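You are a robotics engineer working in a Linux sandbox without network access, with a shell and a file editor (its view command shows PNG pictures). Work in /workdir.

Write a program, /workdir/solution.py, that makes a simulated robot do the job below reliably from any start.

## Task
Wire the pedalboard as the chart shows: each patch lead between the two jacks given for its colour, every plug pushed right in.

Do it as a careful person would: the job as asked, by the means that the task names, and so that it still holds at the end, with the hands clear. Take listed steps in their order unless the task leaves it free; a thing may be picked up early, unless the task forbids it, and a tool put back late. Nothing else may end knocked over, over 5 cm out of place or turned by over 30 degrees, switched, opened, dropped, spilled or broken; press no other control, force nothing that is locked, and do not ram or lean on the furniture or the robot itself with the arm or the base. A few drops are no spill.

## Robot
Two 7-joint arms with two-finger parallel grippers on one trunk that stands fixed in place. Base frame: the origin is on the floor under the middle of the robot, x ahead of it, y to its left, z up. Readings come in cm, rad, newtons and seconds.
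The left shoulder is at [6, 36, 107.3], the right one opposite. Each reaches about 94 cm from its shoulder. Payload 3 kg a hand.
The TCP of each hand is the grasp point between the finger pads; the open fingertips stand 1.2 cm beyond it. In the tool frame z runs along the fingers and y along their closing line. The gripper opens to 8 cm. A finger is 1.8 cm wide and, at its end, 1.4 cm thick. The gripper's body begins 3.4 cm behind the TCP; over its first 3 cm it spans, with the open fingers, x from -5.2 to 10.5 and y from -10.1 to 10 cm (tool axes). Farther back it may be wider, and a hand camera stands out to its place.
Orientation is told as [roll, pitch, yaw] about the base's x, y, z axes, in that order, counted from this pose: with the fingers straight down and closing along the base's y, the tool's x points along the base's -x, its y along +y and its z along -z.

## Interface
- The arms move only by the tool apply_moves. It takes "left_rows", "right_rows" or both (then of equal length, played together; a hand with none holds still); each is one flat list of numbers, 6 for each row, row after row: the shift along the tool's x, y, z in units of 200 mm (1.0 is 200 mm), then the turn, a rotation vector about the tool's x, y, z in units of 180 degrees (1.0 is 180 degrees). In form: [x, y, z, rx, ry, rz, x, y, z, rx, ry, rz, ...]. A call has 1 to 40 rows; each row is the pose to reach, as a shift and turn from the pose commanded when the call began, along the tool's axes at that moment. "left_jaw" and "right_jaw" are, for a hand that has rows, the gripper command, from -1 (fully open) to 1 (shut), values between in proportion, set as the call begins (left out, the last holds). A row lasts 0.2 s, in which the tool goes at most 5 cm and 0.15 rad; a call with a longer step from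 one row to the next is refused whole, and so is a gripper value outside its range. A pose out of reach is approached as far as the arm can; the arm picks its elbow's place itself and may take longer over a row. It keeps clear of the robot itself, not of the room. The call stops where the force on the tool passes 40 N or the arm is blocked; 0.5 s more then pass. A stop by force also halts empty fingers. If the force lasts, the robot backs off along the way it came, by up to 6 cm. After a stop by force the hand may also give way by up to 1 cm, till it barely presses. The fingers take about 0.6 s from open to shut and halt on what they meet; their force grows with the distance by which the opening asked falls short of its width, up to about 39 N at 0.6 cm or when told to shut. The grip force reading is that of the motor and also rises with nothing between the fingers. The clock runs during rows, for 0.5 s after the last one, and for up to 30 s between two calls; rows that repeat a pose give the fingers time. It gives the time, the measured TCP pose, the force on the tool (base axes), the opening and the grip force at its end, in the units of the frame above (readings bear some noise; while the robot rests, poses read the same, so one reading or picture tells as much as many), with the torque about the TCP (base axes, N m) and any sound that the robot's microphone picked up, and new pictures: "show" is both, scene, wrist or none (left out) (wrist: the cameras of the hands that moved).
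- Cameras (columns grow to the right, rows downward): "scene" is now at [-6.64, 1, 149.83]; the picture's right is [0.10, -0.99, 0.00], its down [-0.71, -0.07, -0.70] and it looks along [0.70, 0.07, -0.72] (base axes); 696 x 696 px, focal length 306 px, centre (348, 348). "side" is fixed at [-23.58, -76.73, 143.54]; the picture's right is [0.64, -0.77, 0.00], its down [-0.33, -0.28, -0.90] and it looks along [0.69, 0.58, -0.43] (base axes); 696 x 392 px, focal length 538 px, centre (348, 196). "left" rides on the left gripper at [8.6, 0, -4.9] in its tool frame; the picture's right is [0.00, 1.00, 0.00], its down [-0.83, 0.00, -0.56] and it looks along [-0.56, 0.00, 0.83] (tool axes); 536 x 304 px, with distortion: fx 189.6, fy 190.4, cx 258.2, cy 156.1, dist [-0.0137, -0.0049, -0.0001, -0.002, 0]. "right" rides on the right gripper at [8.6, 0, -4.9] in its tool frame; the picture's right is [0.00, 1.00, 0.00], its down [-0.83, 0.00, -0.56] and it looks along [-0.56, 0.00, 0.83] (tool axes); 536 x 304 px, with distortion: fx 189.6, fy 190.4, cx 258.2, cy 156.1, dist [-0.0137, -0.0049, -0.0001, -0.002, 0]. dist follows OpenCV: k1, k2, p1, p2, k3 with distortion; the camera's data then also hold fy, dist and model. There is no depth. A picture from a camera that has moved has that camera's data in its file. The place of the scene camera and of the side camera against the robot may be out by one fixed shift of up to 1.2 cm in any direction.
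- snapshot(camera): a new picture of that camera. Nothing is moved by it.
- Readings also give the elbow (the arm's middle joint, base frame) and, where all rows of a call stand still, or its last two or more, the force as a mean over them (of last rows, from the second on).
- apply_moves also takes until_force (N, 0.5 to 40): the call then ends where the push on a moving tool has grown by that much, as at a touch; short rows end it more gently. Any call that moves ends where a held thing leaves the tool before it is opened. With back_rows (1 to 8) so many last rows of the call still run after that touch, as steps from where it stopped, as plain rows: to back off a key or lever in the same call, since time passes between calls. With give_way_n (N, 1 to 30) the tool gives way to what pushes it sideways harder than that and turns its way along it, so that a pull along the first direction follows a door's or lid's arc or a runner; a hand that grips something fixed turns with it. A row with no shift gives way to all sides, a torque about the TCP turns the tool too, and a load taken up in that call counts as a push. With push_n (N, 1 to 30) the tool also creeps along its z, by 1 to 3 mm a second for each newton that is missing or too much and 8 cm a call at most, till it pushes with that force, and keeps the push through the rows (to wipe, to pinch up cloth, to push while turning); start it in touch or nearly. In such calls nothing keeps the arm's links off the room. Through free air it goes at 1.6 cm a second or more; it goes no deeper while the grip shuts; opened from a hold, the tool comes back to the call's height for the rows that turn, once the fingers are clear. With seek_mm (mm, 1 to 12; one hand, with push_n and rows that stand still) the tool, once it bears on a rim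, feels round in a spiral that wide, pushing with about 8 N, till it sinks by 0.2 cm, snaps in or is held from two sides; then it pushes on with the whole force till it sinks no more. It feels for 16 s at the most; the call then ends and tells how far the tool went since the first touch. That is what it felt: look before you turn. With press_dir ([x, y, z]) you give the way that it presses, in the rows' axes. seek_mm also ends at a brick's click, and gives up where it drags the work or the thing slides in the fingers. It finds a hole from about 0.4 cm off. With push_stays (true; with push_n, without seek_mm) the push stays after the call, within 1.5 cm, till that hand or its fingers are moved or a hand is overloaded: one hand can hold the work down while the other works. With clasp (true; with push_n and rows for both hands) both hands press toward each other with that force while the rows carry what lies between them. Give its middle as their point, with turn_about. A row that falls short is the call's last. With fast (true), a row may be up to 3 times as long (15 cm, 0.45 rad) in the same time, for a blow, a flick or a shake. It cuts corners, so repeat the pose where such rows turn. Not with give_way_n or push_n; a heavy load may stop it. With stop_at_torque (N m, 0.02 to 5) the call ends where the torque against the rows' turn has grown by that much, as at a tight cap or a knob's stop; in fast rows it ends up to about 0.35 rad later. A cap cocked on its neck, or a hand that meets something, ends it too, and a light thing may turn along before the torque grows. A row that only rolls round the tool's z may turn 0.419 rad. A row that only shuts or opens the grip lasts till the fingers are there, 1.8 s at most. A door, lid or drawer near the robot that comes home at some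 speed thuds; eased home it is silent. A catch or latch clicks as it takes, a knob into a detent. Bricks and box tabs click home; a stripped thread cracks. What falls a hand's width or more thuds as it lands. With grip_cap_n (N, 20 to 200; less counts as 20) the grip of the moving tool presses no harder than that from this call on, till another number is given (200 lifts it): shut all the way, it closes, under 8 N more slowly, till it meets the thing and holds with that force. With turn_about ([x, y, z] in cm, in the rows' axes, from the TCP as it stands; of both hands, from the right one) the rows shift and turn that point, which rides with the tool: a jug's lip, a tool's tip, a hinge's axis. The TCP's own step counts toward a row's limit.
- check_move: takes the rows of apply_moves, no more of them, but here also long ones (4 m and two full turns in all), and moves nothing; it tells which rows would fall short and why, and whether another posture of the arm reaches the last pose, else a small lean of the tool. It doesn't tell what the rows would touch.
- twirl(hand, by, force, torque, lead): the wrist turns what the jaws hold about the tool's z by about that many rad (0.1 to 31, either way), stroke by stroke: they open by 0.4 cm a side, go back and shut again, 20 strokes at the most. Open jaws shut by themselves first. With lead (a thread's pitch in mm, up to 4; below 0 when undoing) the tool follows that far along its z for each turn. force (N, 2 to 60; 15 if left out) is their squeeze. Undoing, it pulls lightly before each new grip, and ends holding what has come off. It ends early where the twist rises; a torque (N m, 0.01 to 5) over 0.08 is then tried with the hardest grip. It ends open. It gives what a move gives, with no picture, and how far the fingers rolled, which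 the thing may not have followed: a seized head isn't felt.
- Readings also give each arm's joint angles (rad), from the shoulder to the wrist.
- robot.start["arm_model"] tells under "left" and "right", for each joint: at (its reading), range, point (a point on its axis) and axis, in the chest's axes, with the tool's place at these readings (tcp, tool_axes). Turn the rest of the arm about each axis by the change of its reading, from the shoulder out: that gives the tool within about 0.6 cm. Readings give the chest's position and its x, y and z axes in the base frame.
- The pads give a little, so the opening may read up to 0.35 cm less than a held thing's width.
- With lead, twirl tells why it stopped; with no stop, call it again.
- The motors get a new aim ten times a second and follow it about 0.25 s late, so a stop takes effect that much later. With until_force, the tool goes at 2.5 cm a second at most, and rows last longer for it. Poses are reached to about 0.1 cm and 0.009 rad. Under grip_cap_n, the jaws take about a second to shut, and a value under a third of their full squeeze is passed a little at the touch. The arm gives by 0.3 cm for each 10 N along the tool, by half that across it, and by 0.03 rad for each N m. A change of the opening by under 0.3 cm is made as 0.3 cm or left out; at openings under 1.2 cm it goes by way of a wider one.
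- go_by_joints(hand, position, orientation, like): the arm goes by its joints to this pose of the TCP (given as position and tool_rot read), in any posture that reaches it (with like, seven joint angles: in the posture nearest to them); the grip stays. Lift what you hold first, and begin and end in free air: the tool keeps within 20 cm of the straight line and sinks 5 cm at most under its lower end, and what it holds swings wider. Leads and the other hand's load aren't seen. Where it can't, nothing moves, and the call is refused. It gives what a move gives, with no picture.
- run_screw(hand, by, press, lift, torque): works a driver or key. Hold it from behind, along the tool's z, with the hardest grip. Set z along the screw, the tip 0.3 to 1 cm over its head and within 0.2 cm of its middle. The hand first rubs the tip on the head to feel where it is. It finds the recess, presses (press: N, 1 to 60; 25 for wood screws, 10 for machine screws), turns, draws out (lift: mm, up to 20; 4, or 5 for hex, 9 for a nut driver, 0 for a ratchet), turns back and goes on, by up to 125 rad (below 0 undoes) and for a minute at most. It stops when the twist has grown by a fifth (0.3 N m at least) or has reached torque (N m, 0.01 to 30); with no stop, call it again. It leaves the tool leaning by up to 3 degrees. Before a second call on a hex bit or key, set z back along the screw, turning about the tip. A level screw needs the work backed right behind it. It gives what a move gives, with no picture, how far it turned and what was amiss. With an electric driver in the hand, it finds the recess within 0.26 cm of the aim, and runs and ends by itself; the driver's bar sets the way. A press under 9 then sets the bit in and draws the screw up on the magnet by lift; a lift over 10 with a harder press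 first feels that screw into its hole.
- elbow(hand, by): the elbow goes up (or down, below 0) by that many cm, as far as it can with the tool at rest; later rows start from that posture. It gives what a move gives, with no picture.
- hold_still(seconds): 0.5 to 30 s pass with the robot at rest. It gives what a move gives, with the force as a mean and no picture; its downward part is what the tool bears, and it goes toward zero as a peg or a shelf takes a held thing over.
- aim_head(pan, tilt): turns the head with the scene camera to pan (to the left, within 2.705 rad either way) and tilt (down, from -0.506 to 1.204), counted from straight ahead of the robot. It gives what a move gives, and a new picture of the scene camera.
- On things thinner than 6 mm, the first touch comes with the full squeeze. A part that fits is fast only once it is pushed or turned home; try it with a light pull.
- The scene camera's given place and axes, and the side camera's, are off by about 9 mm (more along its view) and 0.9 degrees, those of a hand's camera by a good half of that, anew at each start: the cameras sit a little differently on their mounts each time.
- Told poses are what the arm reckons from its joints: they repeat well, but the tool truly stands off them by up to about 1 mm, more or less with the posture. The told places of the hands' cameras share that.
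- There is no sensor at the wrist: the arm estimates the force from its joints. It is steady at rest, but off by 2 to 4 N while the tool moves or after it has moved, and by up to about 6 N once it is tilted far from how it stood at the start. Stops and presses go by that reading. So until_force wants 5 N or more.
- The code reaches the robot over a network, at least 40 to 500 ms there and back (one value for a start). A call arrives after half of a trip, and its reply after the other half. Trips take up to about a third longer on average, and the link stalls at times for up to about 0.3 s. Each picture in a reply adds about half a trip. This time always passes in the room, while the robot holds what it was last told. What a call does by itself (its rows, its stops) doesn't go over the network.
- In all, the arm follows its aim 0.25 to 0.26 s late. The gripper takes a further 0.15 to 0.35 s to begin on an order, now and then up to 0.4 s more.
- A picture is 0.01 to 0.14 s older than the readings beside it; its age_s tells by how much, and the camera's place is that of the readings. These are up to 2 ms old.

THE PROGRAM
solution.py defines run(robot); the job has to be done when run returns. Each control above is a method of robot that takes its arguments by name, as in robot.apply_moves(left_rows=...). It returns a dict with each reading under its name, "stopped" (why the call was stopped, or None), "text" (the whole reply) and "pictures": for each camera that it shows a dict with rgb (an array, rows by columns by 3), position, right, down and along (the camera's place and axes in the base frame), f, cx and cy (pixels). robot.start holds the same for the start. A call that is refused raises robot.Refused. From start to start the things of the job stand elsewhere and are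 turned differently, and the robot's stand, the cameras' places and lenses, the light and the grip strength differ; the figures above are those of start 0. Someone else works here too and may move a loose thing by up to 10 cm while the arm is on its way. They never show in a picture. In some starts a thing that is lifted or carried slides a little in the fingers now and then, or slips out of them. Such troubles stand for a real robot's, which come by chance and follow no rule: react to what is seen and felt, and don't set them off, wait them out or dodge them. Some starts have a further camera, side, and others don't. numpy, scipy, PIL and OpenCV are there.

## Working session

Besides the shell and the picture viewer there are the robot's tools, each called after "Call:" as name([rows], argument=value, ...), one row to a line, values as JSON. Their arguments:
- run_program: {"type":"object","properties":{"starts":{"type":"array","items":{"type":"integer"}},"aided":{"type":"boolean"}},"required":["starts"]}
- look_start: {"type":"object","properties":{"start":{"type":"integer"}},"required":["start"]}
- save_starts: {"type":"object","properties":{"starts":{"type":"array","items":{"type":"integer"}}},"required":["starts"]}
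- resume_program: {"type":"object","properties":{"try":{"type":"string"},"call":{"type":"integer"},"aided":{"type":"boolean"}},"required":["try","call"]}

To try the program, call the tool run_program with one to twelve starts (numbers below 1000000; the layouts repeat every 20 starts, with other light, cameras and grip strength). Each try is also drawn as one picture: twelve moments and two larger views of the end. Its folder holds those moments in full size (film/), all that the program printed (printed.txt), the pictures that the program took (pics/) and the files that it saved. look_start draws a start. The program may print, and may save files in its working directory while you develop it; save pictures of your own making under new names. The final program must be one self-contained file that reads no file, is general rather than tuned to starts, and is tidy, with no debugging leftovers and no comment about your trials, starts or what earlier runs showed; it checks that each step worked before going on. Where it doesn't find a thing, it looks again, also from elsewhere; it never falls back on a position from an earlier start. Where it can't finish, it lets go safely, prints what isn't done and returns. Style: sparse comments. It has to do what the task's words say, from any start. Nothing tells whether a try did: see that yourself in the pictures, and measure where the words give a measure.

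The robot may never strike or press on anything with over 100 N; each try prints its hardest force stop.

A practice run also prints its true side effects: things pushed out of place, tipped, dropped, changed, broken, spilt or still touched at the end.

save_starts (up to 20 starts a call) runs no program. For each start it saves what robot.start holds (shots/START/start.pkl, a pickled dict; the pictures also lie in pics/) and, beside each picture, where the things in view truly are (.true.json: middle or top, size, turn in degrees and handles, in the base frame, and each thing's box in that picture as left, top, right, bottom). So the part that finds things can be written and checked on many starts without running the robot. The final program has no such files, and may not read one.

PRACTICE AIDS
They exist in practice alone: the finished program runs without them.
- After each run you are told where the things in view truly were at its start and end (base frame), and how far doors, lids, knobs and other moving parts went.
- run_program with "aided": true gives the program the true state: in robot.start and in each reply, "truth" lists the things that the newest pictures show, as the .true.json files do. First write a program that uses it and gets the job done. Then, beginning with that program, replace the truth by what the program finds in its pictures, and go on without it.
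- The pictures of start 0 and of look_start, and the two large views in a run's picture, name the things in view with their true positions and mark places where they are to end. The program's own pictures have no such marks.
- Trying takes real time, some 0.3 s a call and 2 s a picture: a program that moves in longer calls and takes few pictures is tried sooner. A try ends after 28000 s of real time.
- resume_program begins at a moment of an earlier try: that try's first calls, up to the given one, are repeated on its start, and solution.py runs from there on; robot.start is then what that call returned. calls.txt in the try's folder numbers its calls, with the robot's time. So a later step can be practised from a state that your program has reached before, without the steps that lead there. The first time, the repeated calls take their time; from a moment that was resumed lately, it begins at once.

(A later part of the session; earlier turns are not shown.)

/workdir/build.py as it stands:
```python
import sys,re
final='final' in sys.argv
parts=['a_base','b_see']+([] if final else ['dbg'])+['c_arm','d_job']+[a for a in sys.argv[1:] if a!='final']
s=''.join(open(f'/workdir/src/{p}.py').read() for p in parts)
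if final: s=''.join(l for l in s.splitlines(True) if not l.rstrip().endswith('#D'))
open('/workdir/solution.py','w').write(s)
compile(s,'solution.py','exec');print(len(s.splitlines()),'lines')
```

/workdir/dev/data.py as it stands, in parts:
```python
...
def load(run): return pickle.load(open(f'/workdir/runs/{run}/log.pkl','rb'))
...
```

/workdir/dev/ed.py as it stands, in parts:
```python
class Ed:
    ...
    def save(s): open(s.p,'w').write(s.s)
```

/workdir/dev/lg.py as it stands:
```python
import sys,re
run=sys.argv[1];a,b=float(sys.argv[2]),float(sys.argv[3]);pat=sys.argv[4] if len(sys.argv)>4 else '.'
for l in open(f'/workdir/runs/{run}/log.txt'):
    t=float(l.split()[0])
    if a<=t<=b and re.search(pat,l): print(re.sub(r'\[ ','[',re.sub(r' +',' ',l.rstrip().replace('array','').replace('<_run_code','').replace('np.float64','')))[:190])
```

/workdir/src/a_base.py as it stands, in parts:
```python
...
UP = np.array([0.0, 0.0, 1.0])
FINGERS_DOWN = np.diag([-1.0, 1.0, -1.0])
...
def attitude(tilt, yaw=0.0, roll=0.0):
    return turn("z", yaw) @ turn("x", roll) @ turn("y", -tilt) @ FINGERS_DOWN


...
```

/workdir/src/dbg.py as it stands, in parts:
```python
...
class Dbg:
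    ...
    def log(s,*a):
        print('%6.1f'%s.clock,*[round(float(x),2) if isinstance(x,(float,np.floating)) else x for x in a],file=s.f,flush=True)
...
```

```bash
cd /workdir; cat > dev/moved.py <<'E'
import pickle,sys,glob,numpy as np
# changes in true plug poses between pictures
for d in sorted(glob.glob(f'/workdir/runs/{sys.argv[1]}*')):
    P=pickle.load(open(d+'/log.pkl','rb'));last={};print('==',d[-12:])
    t1=float(sys.argv[2]) if len(sys.argv)>2 else 1e9
    for i,(tag,side,_,_,r) in enumerate(P):
        if r['clock']>t1: break
        for c in ('yellow','green','red','white','blue'):
            T=[t for t in r.get('truth',[]) if t['name']==c+' jack plug' and t['centre'][2]<78]
            if len(T)!=2: continue
            now=sorted((tuple(t['centre'][:2])+((t['turn_deg'] if 'turn_deg' in t else t.get('turn',t.get('yaw')))+90,) for t in T),key=lambda v:v[1])
            if c in last and np.abs(np.array(now)-last[c])[:,:2].max()>0.25: print(int(r['clock']),i,tag[:10],c,last[c].tolist(),'->',now)
            last[c]=np.array(now)
E
python3 dev/moved.py 026; python3 dev/moved.py 023 | cut -c1-140; python3 dev/lg.py 026_start3 215 290 "swing|lane|hang|graze|spot" | cut -c1-190; grep -n "" runs/026_start16/calls.txt | sed -n '40,52p' | cut -c1-120
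```

```text
== /026_start16
84 16 table_view yellow [[83.7, -9.7, 0.0], [83.7, -6.4, 0.0]] -> [(13.5, -86.2, 241.0), (29.8, -62.0, 206.0)]
546 100 table_view red [[83.8, -24.2, 0.0], [83.7, -20.8, 0.0]] -> [(82.9, -23.1, -15.0), (70.2, -9.2, 4.0)]
708 116 table_view white [[83.8, -31.4, 0.0], [83.8, -28.0, 0.0]] -> [(80.8, -28.5, -24.0), (70.0, -10.7, 11.0)]
== s/026_start3
385 42 table_view blue [[73.8, -28.7, 0.0], [73.7, -25.2, 0.0]] -> [(73.8, -28.6, 0.0), (73.7, -25.8, 2.0)]
397 43 pick white [[73.7, -21.4, 0.0], [73.7, -18.0, 0.0]] -> [(51.0, -25.3, 254.0), (60.9, -10.7, 72.0)]
404 44 table_view white [[51.0, -25.3, 254.0], [60.9, -10.7, 72.0]] -> [(51.7, -23.8, 255.0), (60.9, -10.8, 72.0)]
416 45 pick white [[51.7, -23.8, 255.0], [60.9, -10.8, 72.0]] -> [(52.0, -23.0, 256.0), (60.9, -10.8, 72.0)]
== s/023_start0
227 28 table_view red [[73.7, -19.2, 0.0], [73.7, -15.8, 0.0]] -> [(60.8, 9.9, 1.0), (59.0, 16.5, 12.0)]
== /023_start10
89 16 table_view yellow [[73.7, -14.8, 0.0], [73.7, -11.4, 0.0]] -> [(61.1, 9.4, 1.0), (59.8, 13.6, 3.0)]
238 31 table_view red [[73.7, -29.2, -1.0], [73.7, -25.8, 0.0]] -> [(55.3, 9.6, -65.0), (60.9, 16.1, -4.0)]
== /023_start11
== /023_start16
74 16 table_view yellow [[83.7, -9.9, 0.0], [83.7, -6.4, 0.0]] -> [(70.8, 13.5, -2.0), (69.9, 15.0, -12.0)]
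132 24 table_view red [[83.7, -24.2, 0.0], [83.7, -20.8, 0.0]] -> [(71.1, -0.6, 1.0), (72.9, 5.6, 15.0)]
269 39 table_view white [[83.7, -31.5, 0.0], [83.7, -28.0, 0.0]] -> [(71.0, -0.3, 3.0), (66.9, 4.8, 12.0)]
320 44 table_view white [[71.0, -0.4, 3.0], [66.9, 4.7, 10.0]] -> [(68.2, 3.9, -11.0), (71.3, 7.5, 23.0)]
461 60 table_view green [[83.7, -17.1, 0.0], [83.7, -13.6, 0.0]] -> [(84.0, -16.2, 31.0), (71.9, -10.0, 77.0)]
498 64 table_view green [[84.0, -16.2, 31.0], [71.8, -10.0, 79.0]] -> [(72.3, -10.2, 60.0), (69.9, -9.2, 90.0)]
546 72 table_view green [[72.3, -10.2, 60.0], [69.9, -9.2, 90.0]] -> [(73.1, -10.4, 56.0), (70.9, -9.4, 85.0)]
546 72 table_view blue [[83.7, -38.6, 0.0], [83.7, -35.2, 0.0]] -> [(83.1, -37.7, -42.0), (70.1, -6.5, 83.0)]
== /023_start17
78 16 table_view yellow [[74.1, -15.1, 0.0], [74.0, -11.7, 1.0]] -> [(60.8, 16.8, 3.0), (58.5, 21.2, 7.0)]
221 31 table_view red [[74.3, -29.7, 0.0], [74.2, -26.1, 1.0]] -> [(55.4, 8.0, -63.0), (60.8, 17.9, 0.0)]
== /023_start18
== /023_start19
== s/023_start2
74 16 table_view yellow [[78.7, -4.8, 0.0], [78.7, -1.4, 0.0]] -> [(63.2, 16.9, -37.0), (65.9, 19.1, -5.0)]
237 35 table_view red [[78.8, -19.2, 1.0], [78.8, -15.8, 0.0]] -> [(66.0, 9.6, 0.0), (66.6, 14.4, 10.0)]
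372 50 table_view white [[78.8, -26.4, 0.0], [78.7, -23.0, 0.0]] -> [(78.8, -26.6, -7.0), (66.7, -0.1, 91.0)]
501 67 table_view green [[78.7, -12.1, -3.0], [78.7, -8.5, -1.0]] -> [(78.7, -12.4, -36.0), (62.5, -4.9, 163.0)]
523 75 grip<pick green [[78.7, -12.4, -36.0], [62.5, -4.9, 163.0]] -> [(78.2, -13.0, -42.0), (62.5, -4.9, 164.0)]
551 77 table_view green [[78.2, -13.0, -42.0], [62.5, -4.9, 164.0]] -> [(78.2, -13.0, -43.0), (63.0, -8.9, 192.0)]
551 77 table_view blue [[78.7, -33.7, 0.0], [78.7, -30.2, 0.0]] -> [(78.7, -34.1, -22.0), (61.9, -5.9, 97.0)]
591 82 table_view blue [[78.7, -34.0, -21.0], [61.9, -5.9, 97.0]] -> [(78.7, -34.1, -28.0), (71.0, -3.6, 87.0)]
629 86 table_view blue [[78.7, -34.2, -30.0], [71.0, -3.6, 86.0]] -> [(78.7, -34.1, -30.0), (62.2, -5.0, 93.0)]
641 89 grip<pick blue [[78.7, -34.1, -30.0], [62.2, -5.0, 93.0]] -> [(78.7, -34.1, -30.0), (62.5, -5.1, 90.0)]
670 91 table_view blue [[78.7, -34.1, -30.0], [62.5, -5.1, 90.0]] -> [(61.8, -4.8, 73.0), (63.6, -3.3, 78.0)]
== s/023_start3
224 34 table_view white [[73.7, -21.5, 0.0], [73.7, -18.0, 0.0]] -> [(60.8, 11.5, 3.0), (55.8, 17.4, 4.0)]
274 39 table_view white [[60.8, 11.5, 3.0], [55.8, 17.4, 6.0]] -> [(56.6, 16.1, -44.0), (62.1, 20.3, 9.0)]
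537 67 table_view blue [[73.7, -28.7, 0.0], [73.7, -25.2, 0.0]] -> [(73.7, -29.2, -19.0), (59.5, -2.4, 93.0)]
579 71 table_view blue [[73.7, -29.2, -19.0], [59.4, -2.4, 93.0]] -> [(59.8, -2.5, 72.0), (61.7, -1.6, 89.0)]
== s/023_start4
== s/023_start8
85 16 table_view yellow [[73.7, -14.7, 0.0], [73.7, -11.4, 0.0]] -> [(61.1, 9.2, 0.0), (59.6, 13.2, 1.0)]
241 31 table_view red [[73.8, -29.2, 0.0], [73.7, -25.8, 0.0]] -> [(61.5, 11.4, -30.0), (61.2, 16.0, 3.0)]
== s/023_start9
109 22 table_view red [[83.7, -9.3, 0.0], [83.7, -5.8, 0.0]] -> [(69.3, 12.5, -36.0), (70.8, 14.7, -5.0)]
165 30 table_view white [[83.7, -16.5, 1.0], [83.7, -13.0, 0.0]] -> [(68.0, -14.4, -53.0), (71.0, -5.8, 2.0)]
325 51 table_view blue [[83.7, -23.7, 0.0], [83.7, -20.2, 0.0]] -> [(69.8, -12.6, -42.0), (71.0, -5.9, 2.0)]
 222.2 spot red [(0.78, ([72.69, -10.72, 76.61, 0. ])), (0.78, ([72.69, -14.12, 76.61, 0. ]))]
 222.2 spot green [(0.77, ([72.69, -6.97, 76.61, 0. ])), (0.75, ([72.74, -3.57, 76.61, 0. ]))]
 222.2 spot blue [(0.76, ([72.64, -25.07, 76.61, -3. ]))]
 222.2 spot white [(0.77, ([72.79, -18.02, 76.61, -3. ])), (0.72, ([72.79, -21.47, 76.61, -3. ])), (0.4, ([69.44, -26.02, 76.61, -147. ]))]
 234.0 lane red 4 -10.27
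 235.8 . swing_over<work l [72.44 -10.72 86.59] [0.1 -15. 0. ] [1.1 0.7 -1.2] 1.27 q[0.7, 1.0, -0.0, 1.1, -0.2, 0.8, 0.7]
 237.4 . go<swing_over l [70.7 -14.09 104.59] [0.2 -45.1 -0.1] [0.9 -0.1 -2.1] 1.27 q[0.8, 0.7, -0.2, 1.4, -0.7, 0.6, 1.2]
 239.0 . go<swing_over l [71.54 -13.49 125.53] [0.3 -45. -0.1] [1.7 -1.5 -1.1] 1.27 q[0.8, 0.6, -0.1, 1.0, -0.5, 1.0, 0.9]
 241.8 . go<swing_over l [67.48 22.76 125.61] [-0.1 -44.9 0. ] [1.2 -0.7 -0.8] 1.27 q[0.2, -0.2, 0.0, 2.1, -0.3, 0.5, 0.5]
 241.8 hang [('r', [69.0, 22.7, 125.6], 120), ('r', [65.6, 20.3, 86.6], 10)]
 244.1 . swing_over<work l [67.53 22.8 120.59] [-0.1 -44.9 0.5] [0.3 -1. 1.2] 1.27 q[0.2, -0.1, 0.0, 2.2, -0.4, 0.4, 0.6]
 252.8 . swing_over<work l [67.56 22.75 117.6 ] [-0.1 -44.9 -0.1] [0.1 -0.8 0. ] 1.27 q[0.2, -0.1, 0.0, 2.2, -0.5, 0.3, 0.6]
 253.7 . swing_over<work l [67.52 22.78 117.6 ] [0.5 -45.2 -0.1] [0.5 -0.2 0. ] 1.27 q[0.2, -0.1, 0.0, 2.2, -0.5, 0.3, 0.6]
 253.7 graze [('r', [69.0, 22.7, 117.7], 120), ('r', [65.4, 23.3, 85.1], 53)]
 259.0 . swing_over<work l [56.45 28.81 92.62] [-0.2 -15.3 0.1] [0.3 0. 0.6] 1.27 pic29 inhand [1.35 -0.01 -0.73] tilt 91 q[0.2, 0.0, -0.1, 2.5, -0.1, 0.3, 0.2]
 259.0 spot red [(0.71, ([61.31, 22.9 , 76.61, -3. ])), (0.35, ([65.06, 28.35, 76.61, -180. ]))]
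 271.2 . insert<work l [64.72 34.92 81.02] [0. -15.2 -0.2] [1.6 0.2 -0.7] 1.27 stopped in row 18 (left hand): the force on the tool changed
40:40 69.8 s apply_moves
41:41 71.2 s apply_moves
42:42 72.8 s apply_moves
43:43 74.8 s go_by_joints
44:44 76.4 s go_by_joints
45:45 77.2 s apply_moves
46:46 79.8 s go_by_joints
47:47 82.5 s go_by_joints
48:48 84.3 s apply_moves
49:49 85.7 s go_by_joints
50:50 86.7 s apply_moves
51:51 89.3 s go_by_joints
52:52 91.1 s go_by_joints
```

```bash
cd /workdir; python3 - <<'E'
import pickle
P=pickle.load(open('runs/026_start3/log.pkl','rb'))
for i,(tag,side,_,_,r) in enumerate(P):
    if 215<r['clock']<400: print(i,int(r['clock']),tag[:14],side[0],[(t['name'][:1]+t['name'].split()[-1][0],t['centre']) for t in r['truth'] if t['name'][:4] in('whit','blue')])
E
ls runs/026_start3/film runs/026_start16/film; grep -n "" runs/026_start3/calls.txt | awk -F'[: ]' '$3>230 && $3<245'; python3 dev/land.py 026 2>&1 | tail -3; grep -h "hang \[\|graze \[\| lane \|spot" runs/026_start*/log.txt | grep -A3 " lane " | sed 's/array//g; s/np.float64//g; s/  */ /g' | cut -c1-150
```

```text
25 215 face<seat l [('bl', [61.7, -26.9, 76.2]), ('bp', [73.7, -25.2, 76.6]), ('bp', [73.8, -28.7, 76.6]), ('wl', [61.7, -19.7, 76.2]), ('wp', [73.7, -18.0, 76.6]), ('wp', [73.7, -21.4, 76.6])]
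26 222 table_view<hun l [('bl', [61.7, -26.9, 76.2]), ('bp', [73.7, -25.2, 76.6]), ('bp', [73.8, -28.7, 76.6]), ('wl', [61.7, -19.7, 76.2]), ('wp', [73.7, -18.0, 76.6]), ('wp', [73.7, -21.4, 76.6])]
27 227 pick l [('bl', [61.7, -26.9, 76.2]), ('bp', [73.7, -25.2, 76.6]), ('bp', [73.8, -28.7, 76.6]), ('wl', [61.7, -19.7, 76.2]), ('wp', [73.7, -18.0, 76.6]), ('wp', [73.7, -21.4, 76.6])]
28 234 close_on<pick l [('bl', [61.7, -26.9, 76.2]), ('bp', [73.7, -25.2, 76.6]), ('bp', [73.8, -28.7, 76.6]), ('wl', [61.7, -19.7, 76.2]), ('wp', [73.7, -18.0, 76.6]), ('wp', [73.7, -21.4, 76.6])]
29 259 swing_over<wor l [('bl', [61.7, -26.9, 76.2]), ('bp', [73.7, -25.2, 76.6]), ('bp', [73.8, -28.7, 76.6]), ('wl', [61.7, -19.7, 76.2]), ('wp', [73.7, -18.0, 76.6]), ('wp', [73.7, -21.4, 76.6])]
30 262 face<insert l [('bl', [61.7, -26.9, 76.2]), ('bp', [73.7, -25.2, 76.6]), ('bp', [73.8, -28.7, 76.6]), ('wl', [61.7, -19.7, 76.2]), ('wp', [73.7, -18.0, 76.6]), ('wp', [73.7, -21.4, 76.6])]
31 266 insert<work l [('bl', [61.7, -26.9, 76.2]), ('bp', [73.7, -25.2, 76.6]), ('bp', [73.8, -28.7, 76.6]), ('wl', [61.7, -19.7, 76.2]), ('wp', [73.7, -18.0, 76.6]), ('wp', [73.7, -21.4, 76.6])]
32 291 face<seat l [('bl', [61.7, -26.9, 76.2]), ('bp', [73.7, -25.2, 76.6]), ('bp', [73.8, -28.7, 76.6]), ('wl', [61.7, -19.7, 76.2]), ('wp', [73.7, -18.0, 76.6]), ('wp', [73.7, -21.4, 76.6])]
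33 293 table_view<hun l [('bl', [61.7, -26.9, 76.2]), ('bp', [73.7, -25.2, 76.6]), ('bp', [73.8, -28.7, 76.6]), ('wl', [61.7, -19.7, 76.2]), ('wp', [73.7, -18.0, 76.6]), ('wp', [73.7, -21.4, 76.6])]
34 297 pick l [('bl', [61.7, -26.9, 76.2]), ('bp', [73.7, -25.2, 76.6]), ('bp', [73.8, -28.7, 76.6]), ('wl', [61.7, -19.7, 76.2]), ('wp', [73.7, -18.0, 76.6]), ('wp', [73.7, -21.4, 76.6])]
35 304 close_on<pick l [('bl', [61.7, -26.9, 76.2]), ('bp', [73.7, -25.2, 76.6]), ('bp', [73.8, -28.7, 76.6]), ('wl', [61.7, -19.7, 76.2]), ('wp', [73.7, -18.0, 76.6]), ('wp', [73.7, -21.4, 76.6])]
36 310 face<insert l [('bl', [61.7, -26.9, 76.2]), ('bp', [73.7, -25.2, 76.6]), ('bp', [73.8, -28.7, 76.6]), ('wl', [61.7, -19.7, 76.2]), ('wp', [73.7, -18.0, 76.6]), ('wp', [73.7, -21.4, 76.6])]
37 315 insert<work l [('bl', [61.7, -26.9, 76.2]), ('bp', [73.7, -25.2, 76.6]), ('bp', [73.8, -28.7, 76.6]), ('wl', [61.7, -19.7, 76.2]), ('wp', [73.7, -18.0, 76.6]), ('wp', [73.7, -21.4, 76.6])]
38 344 face<seat l [('bl', [61.7, -26.9, 76.2]), ('bp', [73.7, -25.2, 76.6]), ('bp', [73.8, -28.7, 76.6]), ('wl', [61.7, -19.7, 76.2]), ('wp', [73.7, -18.0, 76.6]), ('wp', [73.7, -21.4, 76.6])]
39 353 table_view<hun r [('bl', [61.7, -26.9, 76.2]), ('bp', [73.7, -25.2, 76.6]), ('bp', [73.8, -28.7, 76.6]), ('wl', [61.7, -19.7, 76.2]), ('wp', [73.7, -18.0, 76.6]), ('wp', [73.7, -21.4, 76.6])]
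40 358 pick r [('bl', [61.7, -26.9, 76.2]), ('bp', [73.7, -25.2, 76.6]), ('bp', [73.8, -28.7, 76.6]), ('wl', [61.7, -19.7, 76.2]), ('wp', [73.7, -18.0, 76.6]), ('wp', [73.7, -21.4, 76.6])]
41 363 close_on<pick r [('bl', [61.7, -26.9, 76.2]), ('bp', [73.7, -25.2, 76.6]), ('bp', [73.8, -28.7, 76.6]), ('wl', [61.7, -19.7, 76.2]), ('wp', [73.7, -18.0, 76.6]), ('wp', [73.7, -21.4, 76.6])]
42 385 table_view<hun l [('bl', [61.7, -27.2, 76.2]), ('bp', [73.7, -25.8, 76.6]), ('bp', [73.8, -28.6, 76.6]), ('wl', [39.6, -49.0, 93.7]), ('wp', [44.1, -47.4, 111.0]), ('wp', [43.3, -46.3, 73.5])]
43 397 pick r [('bl', [61.7, -27.2, 76.2]), ('bp', [73.7, -25.8, 76.6]), ('bp', [73.8, -28.6, 76.6]), ('wl', [52.9, -22.1, 69.8]), ('wp', [60.9, -10.7, 76.6]), ('wp', [51.0, -25.3, 51.4])]
runs/026_start16/film:
00_0s.png
01_66s.png
02_115s.png
03_228s.png
04_440s.png
05_639s.png
06_740s.png
07_968s.png
08_1264s.png
09_1639s.png
10_1820s.png
11_2052s.png

runs/026_start3/film:
00_0s.png
01_32s.png
02_80s.png
03_121s.png
04_170s.png
05_254s.png
06_356s.png
07_520s.png
08_575s.png
09_676s.png
10_836s.png
11_964s.png
107:107 231.1 s apply_moves
108:108 233.1 s apply_moves
109:109 234.0 s apply_moves
110:110 235.8 s apply_moves
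111:111 237.4 s go_by_joints
112:112 239.0 s go_by_joints
113:113 241.8 s go_by_joints
114:114 242.0 s snapshot
115:115 244.1 s apply_moves
 3 r l dy   2 hangB(-1.4,-12.7,86.6,t10) face(-5,-10,-28) face(-4,-10,-31)
 3 w l dy  -2 hangB(-0.9,-19.4,87.7,t14) face(-8,-12,121) face(-8,-12,120)
 3 g r dy -21 hangB(-2.9,-32.5,85.8,t8) face(-8,-34,-60) face(-9,-34,-67)
 556.0 lane red 4 -10.07
 563.6 hang [('r', [78.9, 12.8, 125.5], 119), ('r', [76.2, 19.7, 87.0], 17)]
 576.4 graze [('r', [78.9, 12.9, 117.5], 119), ('r', [71.9, 11.3, 79.2], 5)]
 581.6 spot red [(0.73, ([68.03, 12.02, 76.66, -3. ])), (0.42, ([63.93, 18.22, 76.66, -6. ]))]
--
 721.4 lane white 5 -13.57
 727.7 hang [('w', [79.3, 9.4, 125.3], 120), ('w', [65.4, 5.0, 86.9], 12)]
 739.7 graze [('w', [79.2, 9.4, 117.3], 120), ('w', [71.5, 9.0, 79.2], 7)]
 745.0 spot white [(0.74, ([67.63, 9.47, 76.66, 3. ])), (0.41, ([65.68, 14.37, 76.66, -3. ]))]
--
 852.4 lane green 9 -34.07
 859.0 hang [('g', [74.6, -9.6, 86.2], 8), ('g', [79.1, -11.1, 125.7], 120)]
 870.1 graze [('g', [71.7, -10.0, 79.2], 8), ('g', [79.0, -11.0, 117.7], 120)]
 875.4 spot green [(0.7, ([ 67.81, -9.73, 76.66, -33. ])), (0.48, ([ 62.61, -6.13, 76.66, 144. ])), (0.38, ([65.11, -5.68, 76.66, -3. ]))]
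--
1005.5 lane blue 8 -34.07
1013.2 hang [('b', [79.1, -11.2, 125.7], 120), ('b', [73.8, -2.4, 87.6], 16)]
1025.2 graze [('b', [79.1, -11.0, 117.7], 120), ('b', [73.4, -9.3, 79.2], 11)]
1030.6 spot blue [(0.7, ([69.71, -8.58, 76.66, -9. ])), (0.44, ([ 62.96, -2.28, 76.66, 168. ])), (0.31, ([73.51, -3.18, 76.66, 6. ]))]
--
 71.8 lane yellow 1 5.23
 79.9 hang [('y', [64.6, 40.5, 85.9], 7), ('y', [69.2, 38.1, 125.6], 122)]
 92.8 graze [('y', [63.6, 39.6, 79.2], 14), ('y', [69.1, 38.2, 117.6], 123)]
 98.1 spot yellow [(0.61, ([ 59.98, 39.8 , 76.61, -18. ])), (0.38, ([63.83, 43.85, 76.61, -3. ]))]
--
 234.0 lane red 4 -10.27
 241.8 hang [('r', [69.0, 22.7, 125.6], 120), ('r', [65.6, 20.3, 86.6], 10)]
 253.7 graze [('r', [69.0, 22.7, 117.7], 120), ('r', [65.4, 23.3, 85.1], 53)]
 259.0 spot red [(0.71, ([61.31, 22.9 , 76.61, -3. ])), (0.35, ([ 65.06, 28.35, 76.61, -180. ]))]
--
 422.9 lane white 5 -13.77
 430.3 hang [('w', [68.8, 19.3, 125.5], 120), ('w', [66.1, 13.6, 87.7], 14)]
 442.4 graze [('w', [68.8, 19.2, 117.6], 121), ('w', [62.1, 20.8, 79.2], 3)]
 447.8 spot white [(0.74, ([ 58.31, 21.4 , 76.61, -30. ])), (0.36, ([54.16, 26.35, 76.61, -3. ])), (0.35, ([51.46, 4.15, 76.61, 90. ]))]
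--
 555.7 lane green 9 -33.77
 562.5 hang [('g', [64.1, 0.5, 85.8], 8), ('g', [68.9, -0.8, 125.5], 120)]
 574.5 graze [('g', [61.6, -0.7, 79.2], 9), ('g', [68.9, -0.7, 117.6], 120)]
 579.9 spot green [(0.74, ([ 57.75, -0.4 , 76.61, -33. ])), (0.37, ([ 56.45, 3.5 , 76.61, -171. ]))]
```

```bash
cd /workdir; cat > src/x3.py <<'E'

def run(robot):
    from PIL import Image
    def rpy(a): return Rotation.from_matrix(a @ FINGERS_DOWN).as_euler("xyz").tolist()
    robot.go_by_joints(hand="left",position=[62,20,92],orientation=rpy(attitude(30,-90)))
    robot.go_by_joints(hand="left",position=[62,8,84],orientation=rpy(attitude(35,-90)))
    ims=[]
    def snap():
        ims.append(robot.snapshot(camera="left")["pictures"]["left"]["rgb"][::-1,::-1])
        ims.append(robot.snapshot(camera="right")["pictures"]["right"]["rgb"][::-1,::-1])
    snap()
    up=attitude(14.4).T@UP
    for n in range(2):
        robot.apply_moves(right_rows=np.ravel([np.r_[up*z/20,0,0,0] for z in (1,2,3,4,5,6)]).tolist());snap()
    Image.fromarray(np.vstack([np.hstack(ims[0::2]),np.hstack(ims[1::2])])).save("side.png")
E
python3 build.py x3
```

```text
1282 lines
```

Call:
resume_program(try="026_start16", call=40, aided=true)

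```text
start 16: the program ran to its end; ended at 80 s after 10 calls; force stops 0; side effects: rig yellow lead b is still touched; rig yellow lead is still touched; picture: runs/027_start16/film.png
truly, at the start (base frame, cm): red patch lead middle [71.7, -22.5, 76.2]; red jack plug middle [83.7, -20.8, 76.6], turned -90.0 degrees; red jack plug middle [83.7, -24.2, 76.6], turned -90.0 degrees; yellow patch lead middle [71.7, -8.1, 76.2]; yellow jack plug middle [83.7, -6.4, 76.6], turned -90.0 degrees; yellow jack plug middle [83.7, -9.8, 76.6], turned -90.0 degrees; blue patch lead middle [71.7, -36.9, 76.2]; blue jack plug middle [83.7, -35.2, 76.6], turned -90.0 degrees; blue jack plug middle [83.7, -38.6, 76.6], turned -90.0 degrees; green patch lead middle [71.7, -15.3, 76.2]; green jack plug middle [83.7, -13.6, 76.6], turned -90.0 degrees; green jack plug middle [83.7, -17.0, 76.6], turned -90.0 degrees; white patch lead middle [71.7, -29.7, 76.2]; white jack plug middle [83.7, -28.0, 76.6], turned -90.0 degrees; white jack plug middle [83.7, -31.4, 76.6], turned -90.0 degrees; red electric guitar middle [31.0, 77.1, 164.1], turned 0.0 degrees
truly, at the end (base frame, cm): red patch lead middle [71.7, -22.5, 76.2]; red jack plug middle [83.7, -20.8, 76.6], turned -90.0 degrees; red jack plug middle [83.7, -24.2, 76.6], turned -90.0 degrees; yellow patch lead middle [67.2, -4.3, 81.7]; yellow jack plug middle [82.1, -3.2, 75.7], turned 91.0 degrees; yellow jack plug middle [70.5, -11.3, 90.4], turned -151.0 degrees; blue patch lead middle [71.7, -36.9, 76.2]; blue jack plug middle [83.7, -35.2, 76.6], turned -90.0 degrees; blue jack plug middle [83.7, -38.7, 76.6], turned -90.0 degrees; green patch lead middle [71.7, -15.3, 76.2]; green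 jack plug middle [83.7, -13.6, 76.6], turned -90.0 degrees; green jack plug middle [83.7, -17.0, 76.6], turned -90.0 degrees; white patch lead middle [71.7, -29.7, 76.2]; white jack plug middle [83.7, -28.0, 76.6], turned -90.0 degrees; white jack plug middle [83.7, -31.4, 76.6], turned -90.0 degrees; lead board middle [75.3, -22.5, 75.4], turned -90.0 degrees
```

View /workdir/runs/027_start16/side.png

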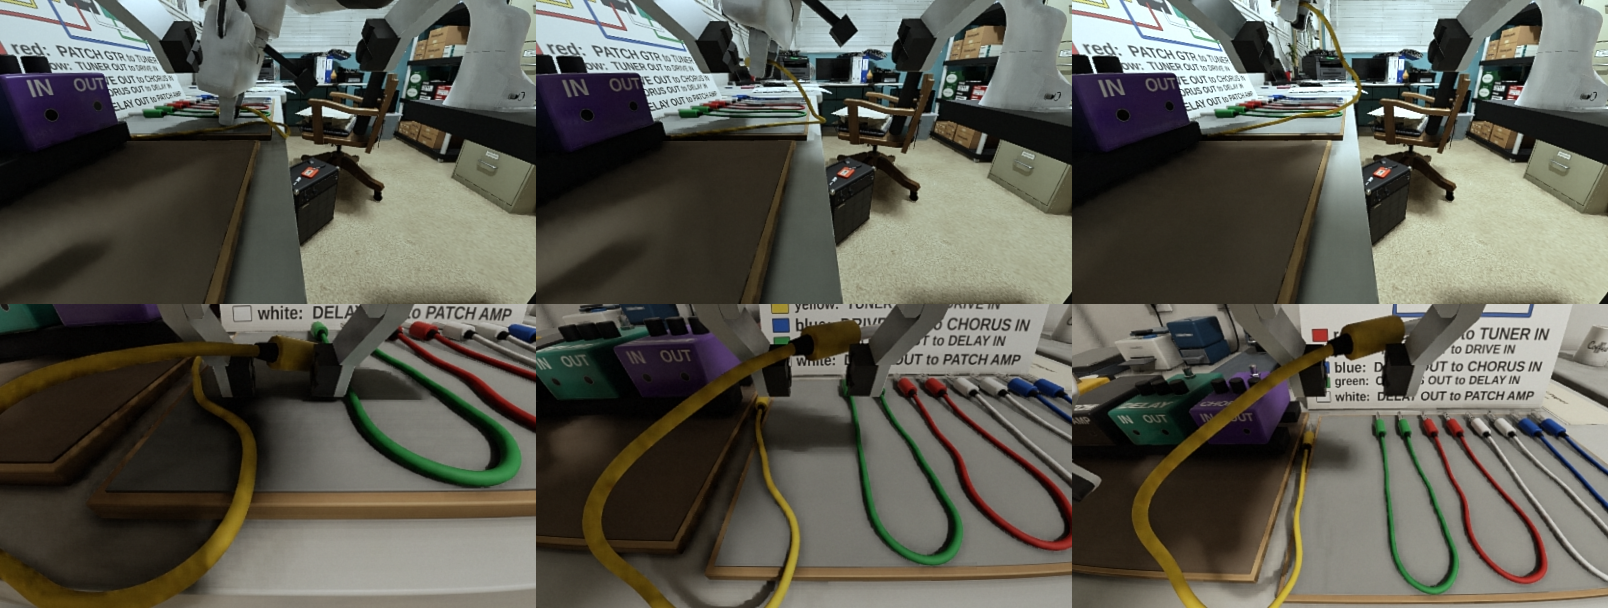

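```bash
cd /workdir; for s in 3 16; do python3 dev/lg.py 026_start$s 0 1200 "fit |close_on<pick.*pic|held|stopped in row.*close|close_on.*stopped" | sed 's/Hold(colour=//; s/\(drop=(.....\)[0-9]*/\1/; s/tilt=([0-9.]*),//; s/stopped in row.*/STOP/' | cut -c1-130; done; grep -h "seat?" runs/026_start*/log.txt | awk '{printf "%s:%s/%s ", $3,$5,$6}'
```

```text
 65.6 fit yellow 0.64 [72.64 0.28 76.61 0. ] skew 0 open 2.1
 71.8 . close_on<pick l [72.36 0.26 77.46] [4.2 -14.8 -1.1] [0.3 0.6 2. ] 1.27 pic15 inhand [1.34 -0.12 -0.85] tilt 90
 71.8 held 'yellow',  drop=(0.846)) 1.27
 159.7 fit yellow 0.73 [59.93 40.1 76.61 -54. ] skew 20 open 2.84
 166.1 . close_on<pick l [59.67 40.18 77.73] [7.7 -15.2 -35.9] [-0.4 -0.4 3.8] 1.19 pic22 inhand [1.48 0.03 -1.15] tilt 90
 166.1 held 'yellow',  drop=(1.116)) 1.19
 227.7 fit red 0.75 [72.69 -10.72 76.61 0. ] skew 0 open 2.1
 234.0 . close_on<pick l [72.44 -10.72 77.33] [0. -15. 0.] [1.3 0. 2.5] 1.27 pic28 inhand [1.26 -0.08 -0.73] tilt 90
 234.0 held 'red',  drop=(0.716)) 1.27
 297.7 fit red 0.77 [61.66 24.05 76.61 -33. ] skew 20 open 3.64
 304.2 . close_on<pick l [61.36 24.01 77.57] [7.1 -14.8 -15. ] [1.2 -0.7 1.7] 1.24 pic35 inhand [1.45 0.01 -0.98] tilt 90
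 304.2 held 'red',  drop=(0.956)) 1.24
 358.0 fit white 0.77 [72.89 -18.02 76.61 0. ] skew 0 open 2.1
 363.7 . close_on<pick r [72.63 -17.97 77.47] [-0.2 -15.2 -0.1] [1.7 -0.7 1.8] 1.27 pic41 inhand [1.07 -0.02 -0.87] tilt 90
 363.7 held 'white',  drop=(0.856)) 1.27
 397.6 fit white 0.37 [69.24 -6.27 76.61 150. ] skew 38 open 4.68
 416.8 fit white 0.77 [60.74 -11.57 76.61 69. ] skew 0 open 2.9
 422.9 . close_on<pick l [60.65 -11.82 77.32] [0.4 -14.8 68.8] [0.7 -0.4 2. ] 1.27 pic46 inhand [1.08 0.04 -0.72] tilt 90
 422.9 held 'white',  drop=(0.706)) 1.27
 491.3 fit white 0.59 [58.61 21.95 76.61 -60. ] skew 10 open 2.44
 495.2 . close_on<pick l [58.36 22. 77.59] [7.3 -14.6 -51.9] [1.5 0.2 1.8] 2.48 STOP
 498.0 . close_on<pick l [58.36 21.99 77.59] [7.3 -14.6 -51.9] [1.2 0.1 1.8] 1.24 pic53 inhand [1.29 0.03 -0.99] tilt 91
 498.0 held 'white',  drop=(0.976)) 1.24
 549.5 fit green 0.76 [72.84 -7.02 76.61 0. ] skew 0 open 2.1
 555.7 . close_on<pick r [72.63 -7.06 77.37] [0.3 -15. -0.3] [1.7 0.3 3.4] 1.24 pic59 inhand [1.07 -0.04 -0.77] tilt 90
 555.7 held 'green',  drop=(0.756)) 1.24
 640.5 fit green 0.65 [57.65 -0.2 76.61 -66. ] skew 0 open 2.9
 646.7 . close_on<pick l [57.55 0.06 77.42] [0.2 -15. -66. ] [0.5 -0.5 1.3] 1.27 pic66 inhand [1.28 0.03 -0.82] tilt 90
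 646.7 held 'green',  drop=(0.806)) 1.27
 54.0 fit yellow 0.72 [82.7 -9.81 76.66 0. ] skew 0 open 2.1
 60.2 . close_on<pick r [82.4 -9.8 77.48] [4.2 -14.5 -0.9] [-0.6 0.1 -0.5] 1.27 pic15 inhand [1.31 0.03 -0.87] tilt 90
 60.2 held 'yellow',  drop=(0.820)) 1.27
 517.6 fit red 0.78 [82.75 -20.81 76.66 0. ] skew 0 open 2.1
 523.8 . close_on<pick r [82.46 -20.83 77.34] [-0.2 -14.5 0.4] [-2.3 -0.2 -0.9] 1.24 pic99 inhand [1.25 0.03 -0.73] tilt 90
 523.8 held 'red',  drop=(0.680)) 1.24
 550.0 fit red 0.74 [69.15 -9.26 76.66 6. ] skew 0 open 2.9
 556.0 . close_on<pick l [68.94 -9.31 77.45] [-0.4 -14.6 6.2] [1.9 0.4 0.9] 1.27 pic102 inhand [1.17 -0.01 -0.84] tilt 89
 556.0 held 'red',  drop=(0.790)) 1.27
 622.9 fit red 0.75 [68.23 13.12 76.66 -48. ] skew 0 open 2.1
 629.1 . close_on<pick l [67.96 13.25 77.67] [7.6 -15. -49.9] [1.4 -1.2 5.8] 1.24 pic109 inhand [1.33 0.06 -1.09] tilt 90
 629.1 held 'red',  drop=(1.010)) 1.24
 679.4 fit white 0.79 [82.75 -28.01 76.66 0. ] skew 0 open 2.1
 685.6 . close_on<pick r [82.53 -27.99 77.34] [0.4 -14.9 -0.2] [-0.8 0.3 -1.4] 1.24 pic115 inhand [1.27 -0.01 -0.74] tilt 90
 685.6 held 'white',  drop=(0.680)) 1.24
 713.1 fit white 0.75 [69.01 -10.88 76.66 12.08] skew 0 open 2.9
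 714.9 fit white 0.76 [68.96 -10.93 76.66 12.08] skew 0 open 2.9
 718.5 . close_on<pick l [68.72 -11. 77.75] [0. -14.9 12.3] [0.2 -0.8 2.4] 2.85 STOP
 721.4 . close_on<pick l [68.69 -11.09 77.76] [0.2 -15. 12.2] [1.3 -2.5 3.1] 1.24 pic119 inhand [1.34 0. -1.16] tilt 90
 721.4 held 'white',  drop=(1.100)) 1.24
 784.3 fit white 0.59 [67.68 10.47 76.66 -45. ] skew 0 open 2.9
 790.5 . close_on<pick l [67.49 10.62 77.55] [4.1 -14.9 -45.9] [2.3 -1.1 1.5] 1.27 pic126 inhand [1.22 -0. -0.95] tilt 90
 790.5 held 'white',  drop=(0.890)) 1.27
 846.2 fit green 0.76 [82.7 -17.06 76.66 0. ] skew 0 open 2.1
 852.4 . close_on<pick r [82.46 -17.08 77.3 ] [0. -14.8 0. ] [-1.4 -1.1 -1.3] 1.24 pic132 inhand [1.34 -0.02 -0.69] tilt 90
 852.4 held 'green',  drop=(0.640)) 1.24
 933.0 fit green 0.63 [67.71 -9.53 76.66 -63. ] skew 0 open 2.9
 939.2 . close_on<pick l [67.64 -9.26 77.47] [-0.3 -14.8 -62.9] [2.3 0.2 1.8] 1.26 pic139 inhand [1.27 -0.01 -0.87] tilt 90
 939.2 held 'green',  drop=(0.810)) 1.26
 999.3 fit blue 0.81 [82.7 -35.21 76.66 0. ] skew 0 open 2.1
1005.5 . close_on<pick r [82.43 -35.19 77.43] [-0.2 -15.1 -0.1] [-1.4 -1.1 -2.8] 1.26 pic145 inhand [1.27 -0. -0.83] tilt 90
1005.5 held 'blue',  drop=(0.770)) 1.26
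1087.0 fit blue 0.72 [69.91 -7.33 76.66 -45. ] skew 0 open 2.1
1094.0 . close_on<pick l [69.72 -7.16 77.66] [7.2 -14.8 -46.9] [-0.1 1.2 1.5] 1.24 pic152 inhand [1.29 -0.03 -1.06] tilt 90
1094.0 held 'blue',  drop=(1.000)) 1.24
4:-0.08/0.87 0:0.12/0.94 5:0.12/1.55 7:0.08/1.6 9:0.0/0.93 6:0.08/0.96 8:0.04/0.88 3:0.04/0.8 0:0.04/0.71 3:0.04/0.89 4:0.04/0.8 5:0.04/1.51 6:0.08/0.93 7:0.04/1.48 8:-0.04/0.75 9:-0.04/0.84 0:0.04/0.82 3:0.04/0.89 4:0.04/0.72 5:0.08/1.49 6:0.08/0.95 7:0.04/1.47 8:-0.04/0.73 9:-0.04/0.7 0:0.08/0.73 3:0.04/0.83 4:0.04/0.77 5:0.04/1.49 6:0.08/0.97 7:0.04/1.35 8:0.0/0.8 9:0.0/0.86 1:0.12/1.33 2:0.12/1.36 4:0.08/0.87 0:0.08/0.82 5:0.16/1.5 7:0.12/1.45 9:0.12/1.01 6:0.08/0.91 0:0.04/0.67 1:0.08/1.16 2:0.12/1.22 4:0.04/0.74 5:0.04/1.45 6:0.04/0.94 7:0.12/1.42 9:0.12/0.71 0:0.04/0.66 1:0.12/1.26 2:0.12/1.24 4:0.04/0.75 5:0.04/1.47 6:0.04/0.86 7:0.12/1.38 9:0.12/0.71 0:0.0/0.72 1:0.08/1.21 2:0.08/1.16 4:0.08/0.73 5:0.12/1.53 6:0.08/0.86 7:0.12/1.38 9:0.12/0.75 
```

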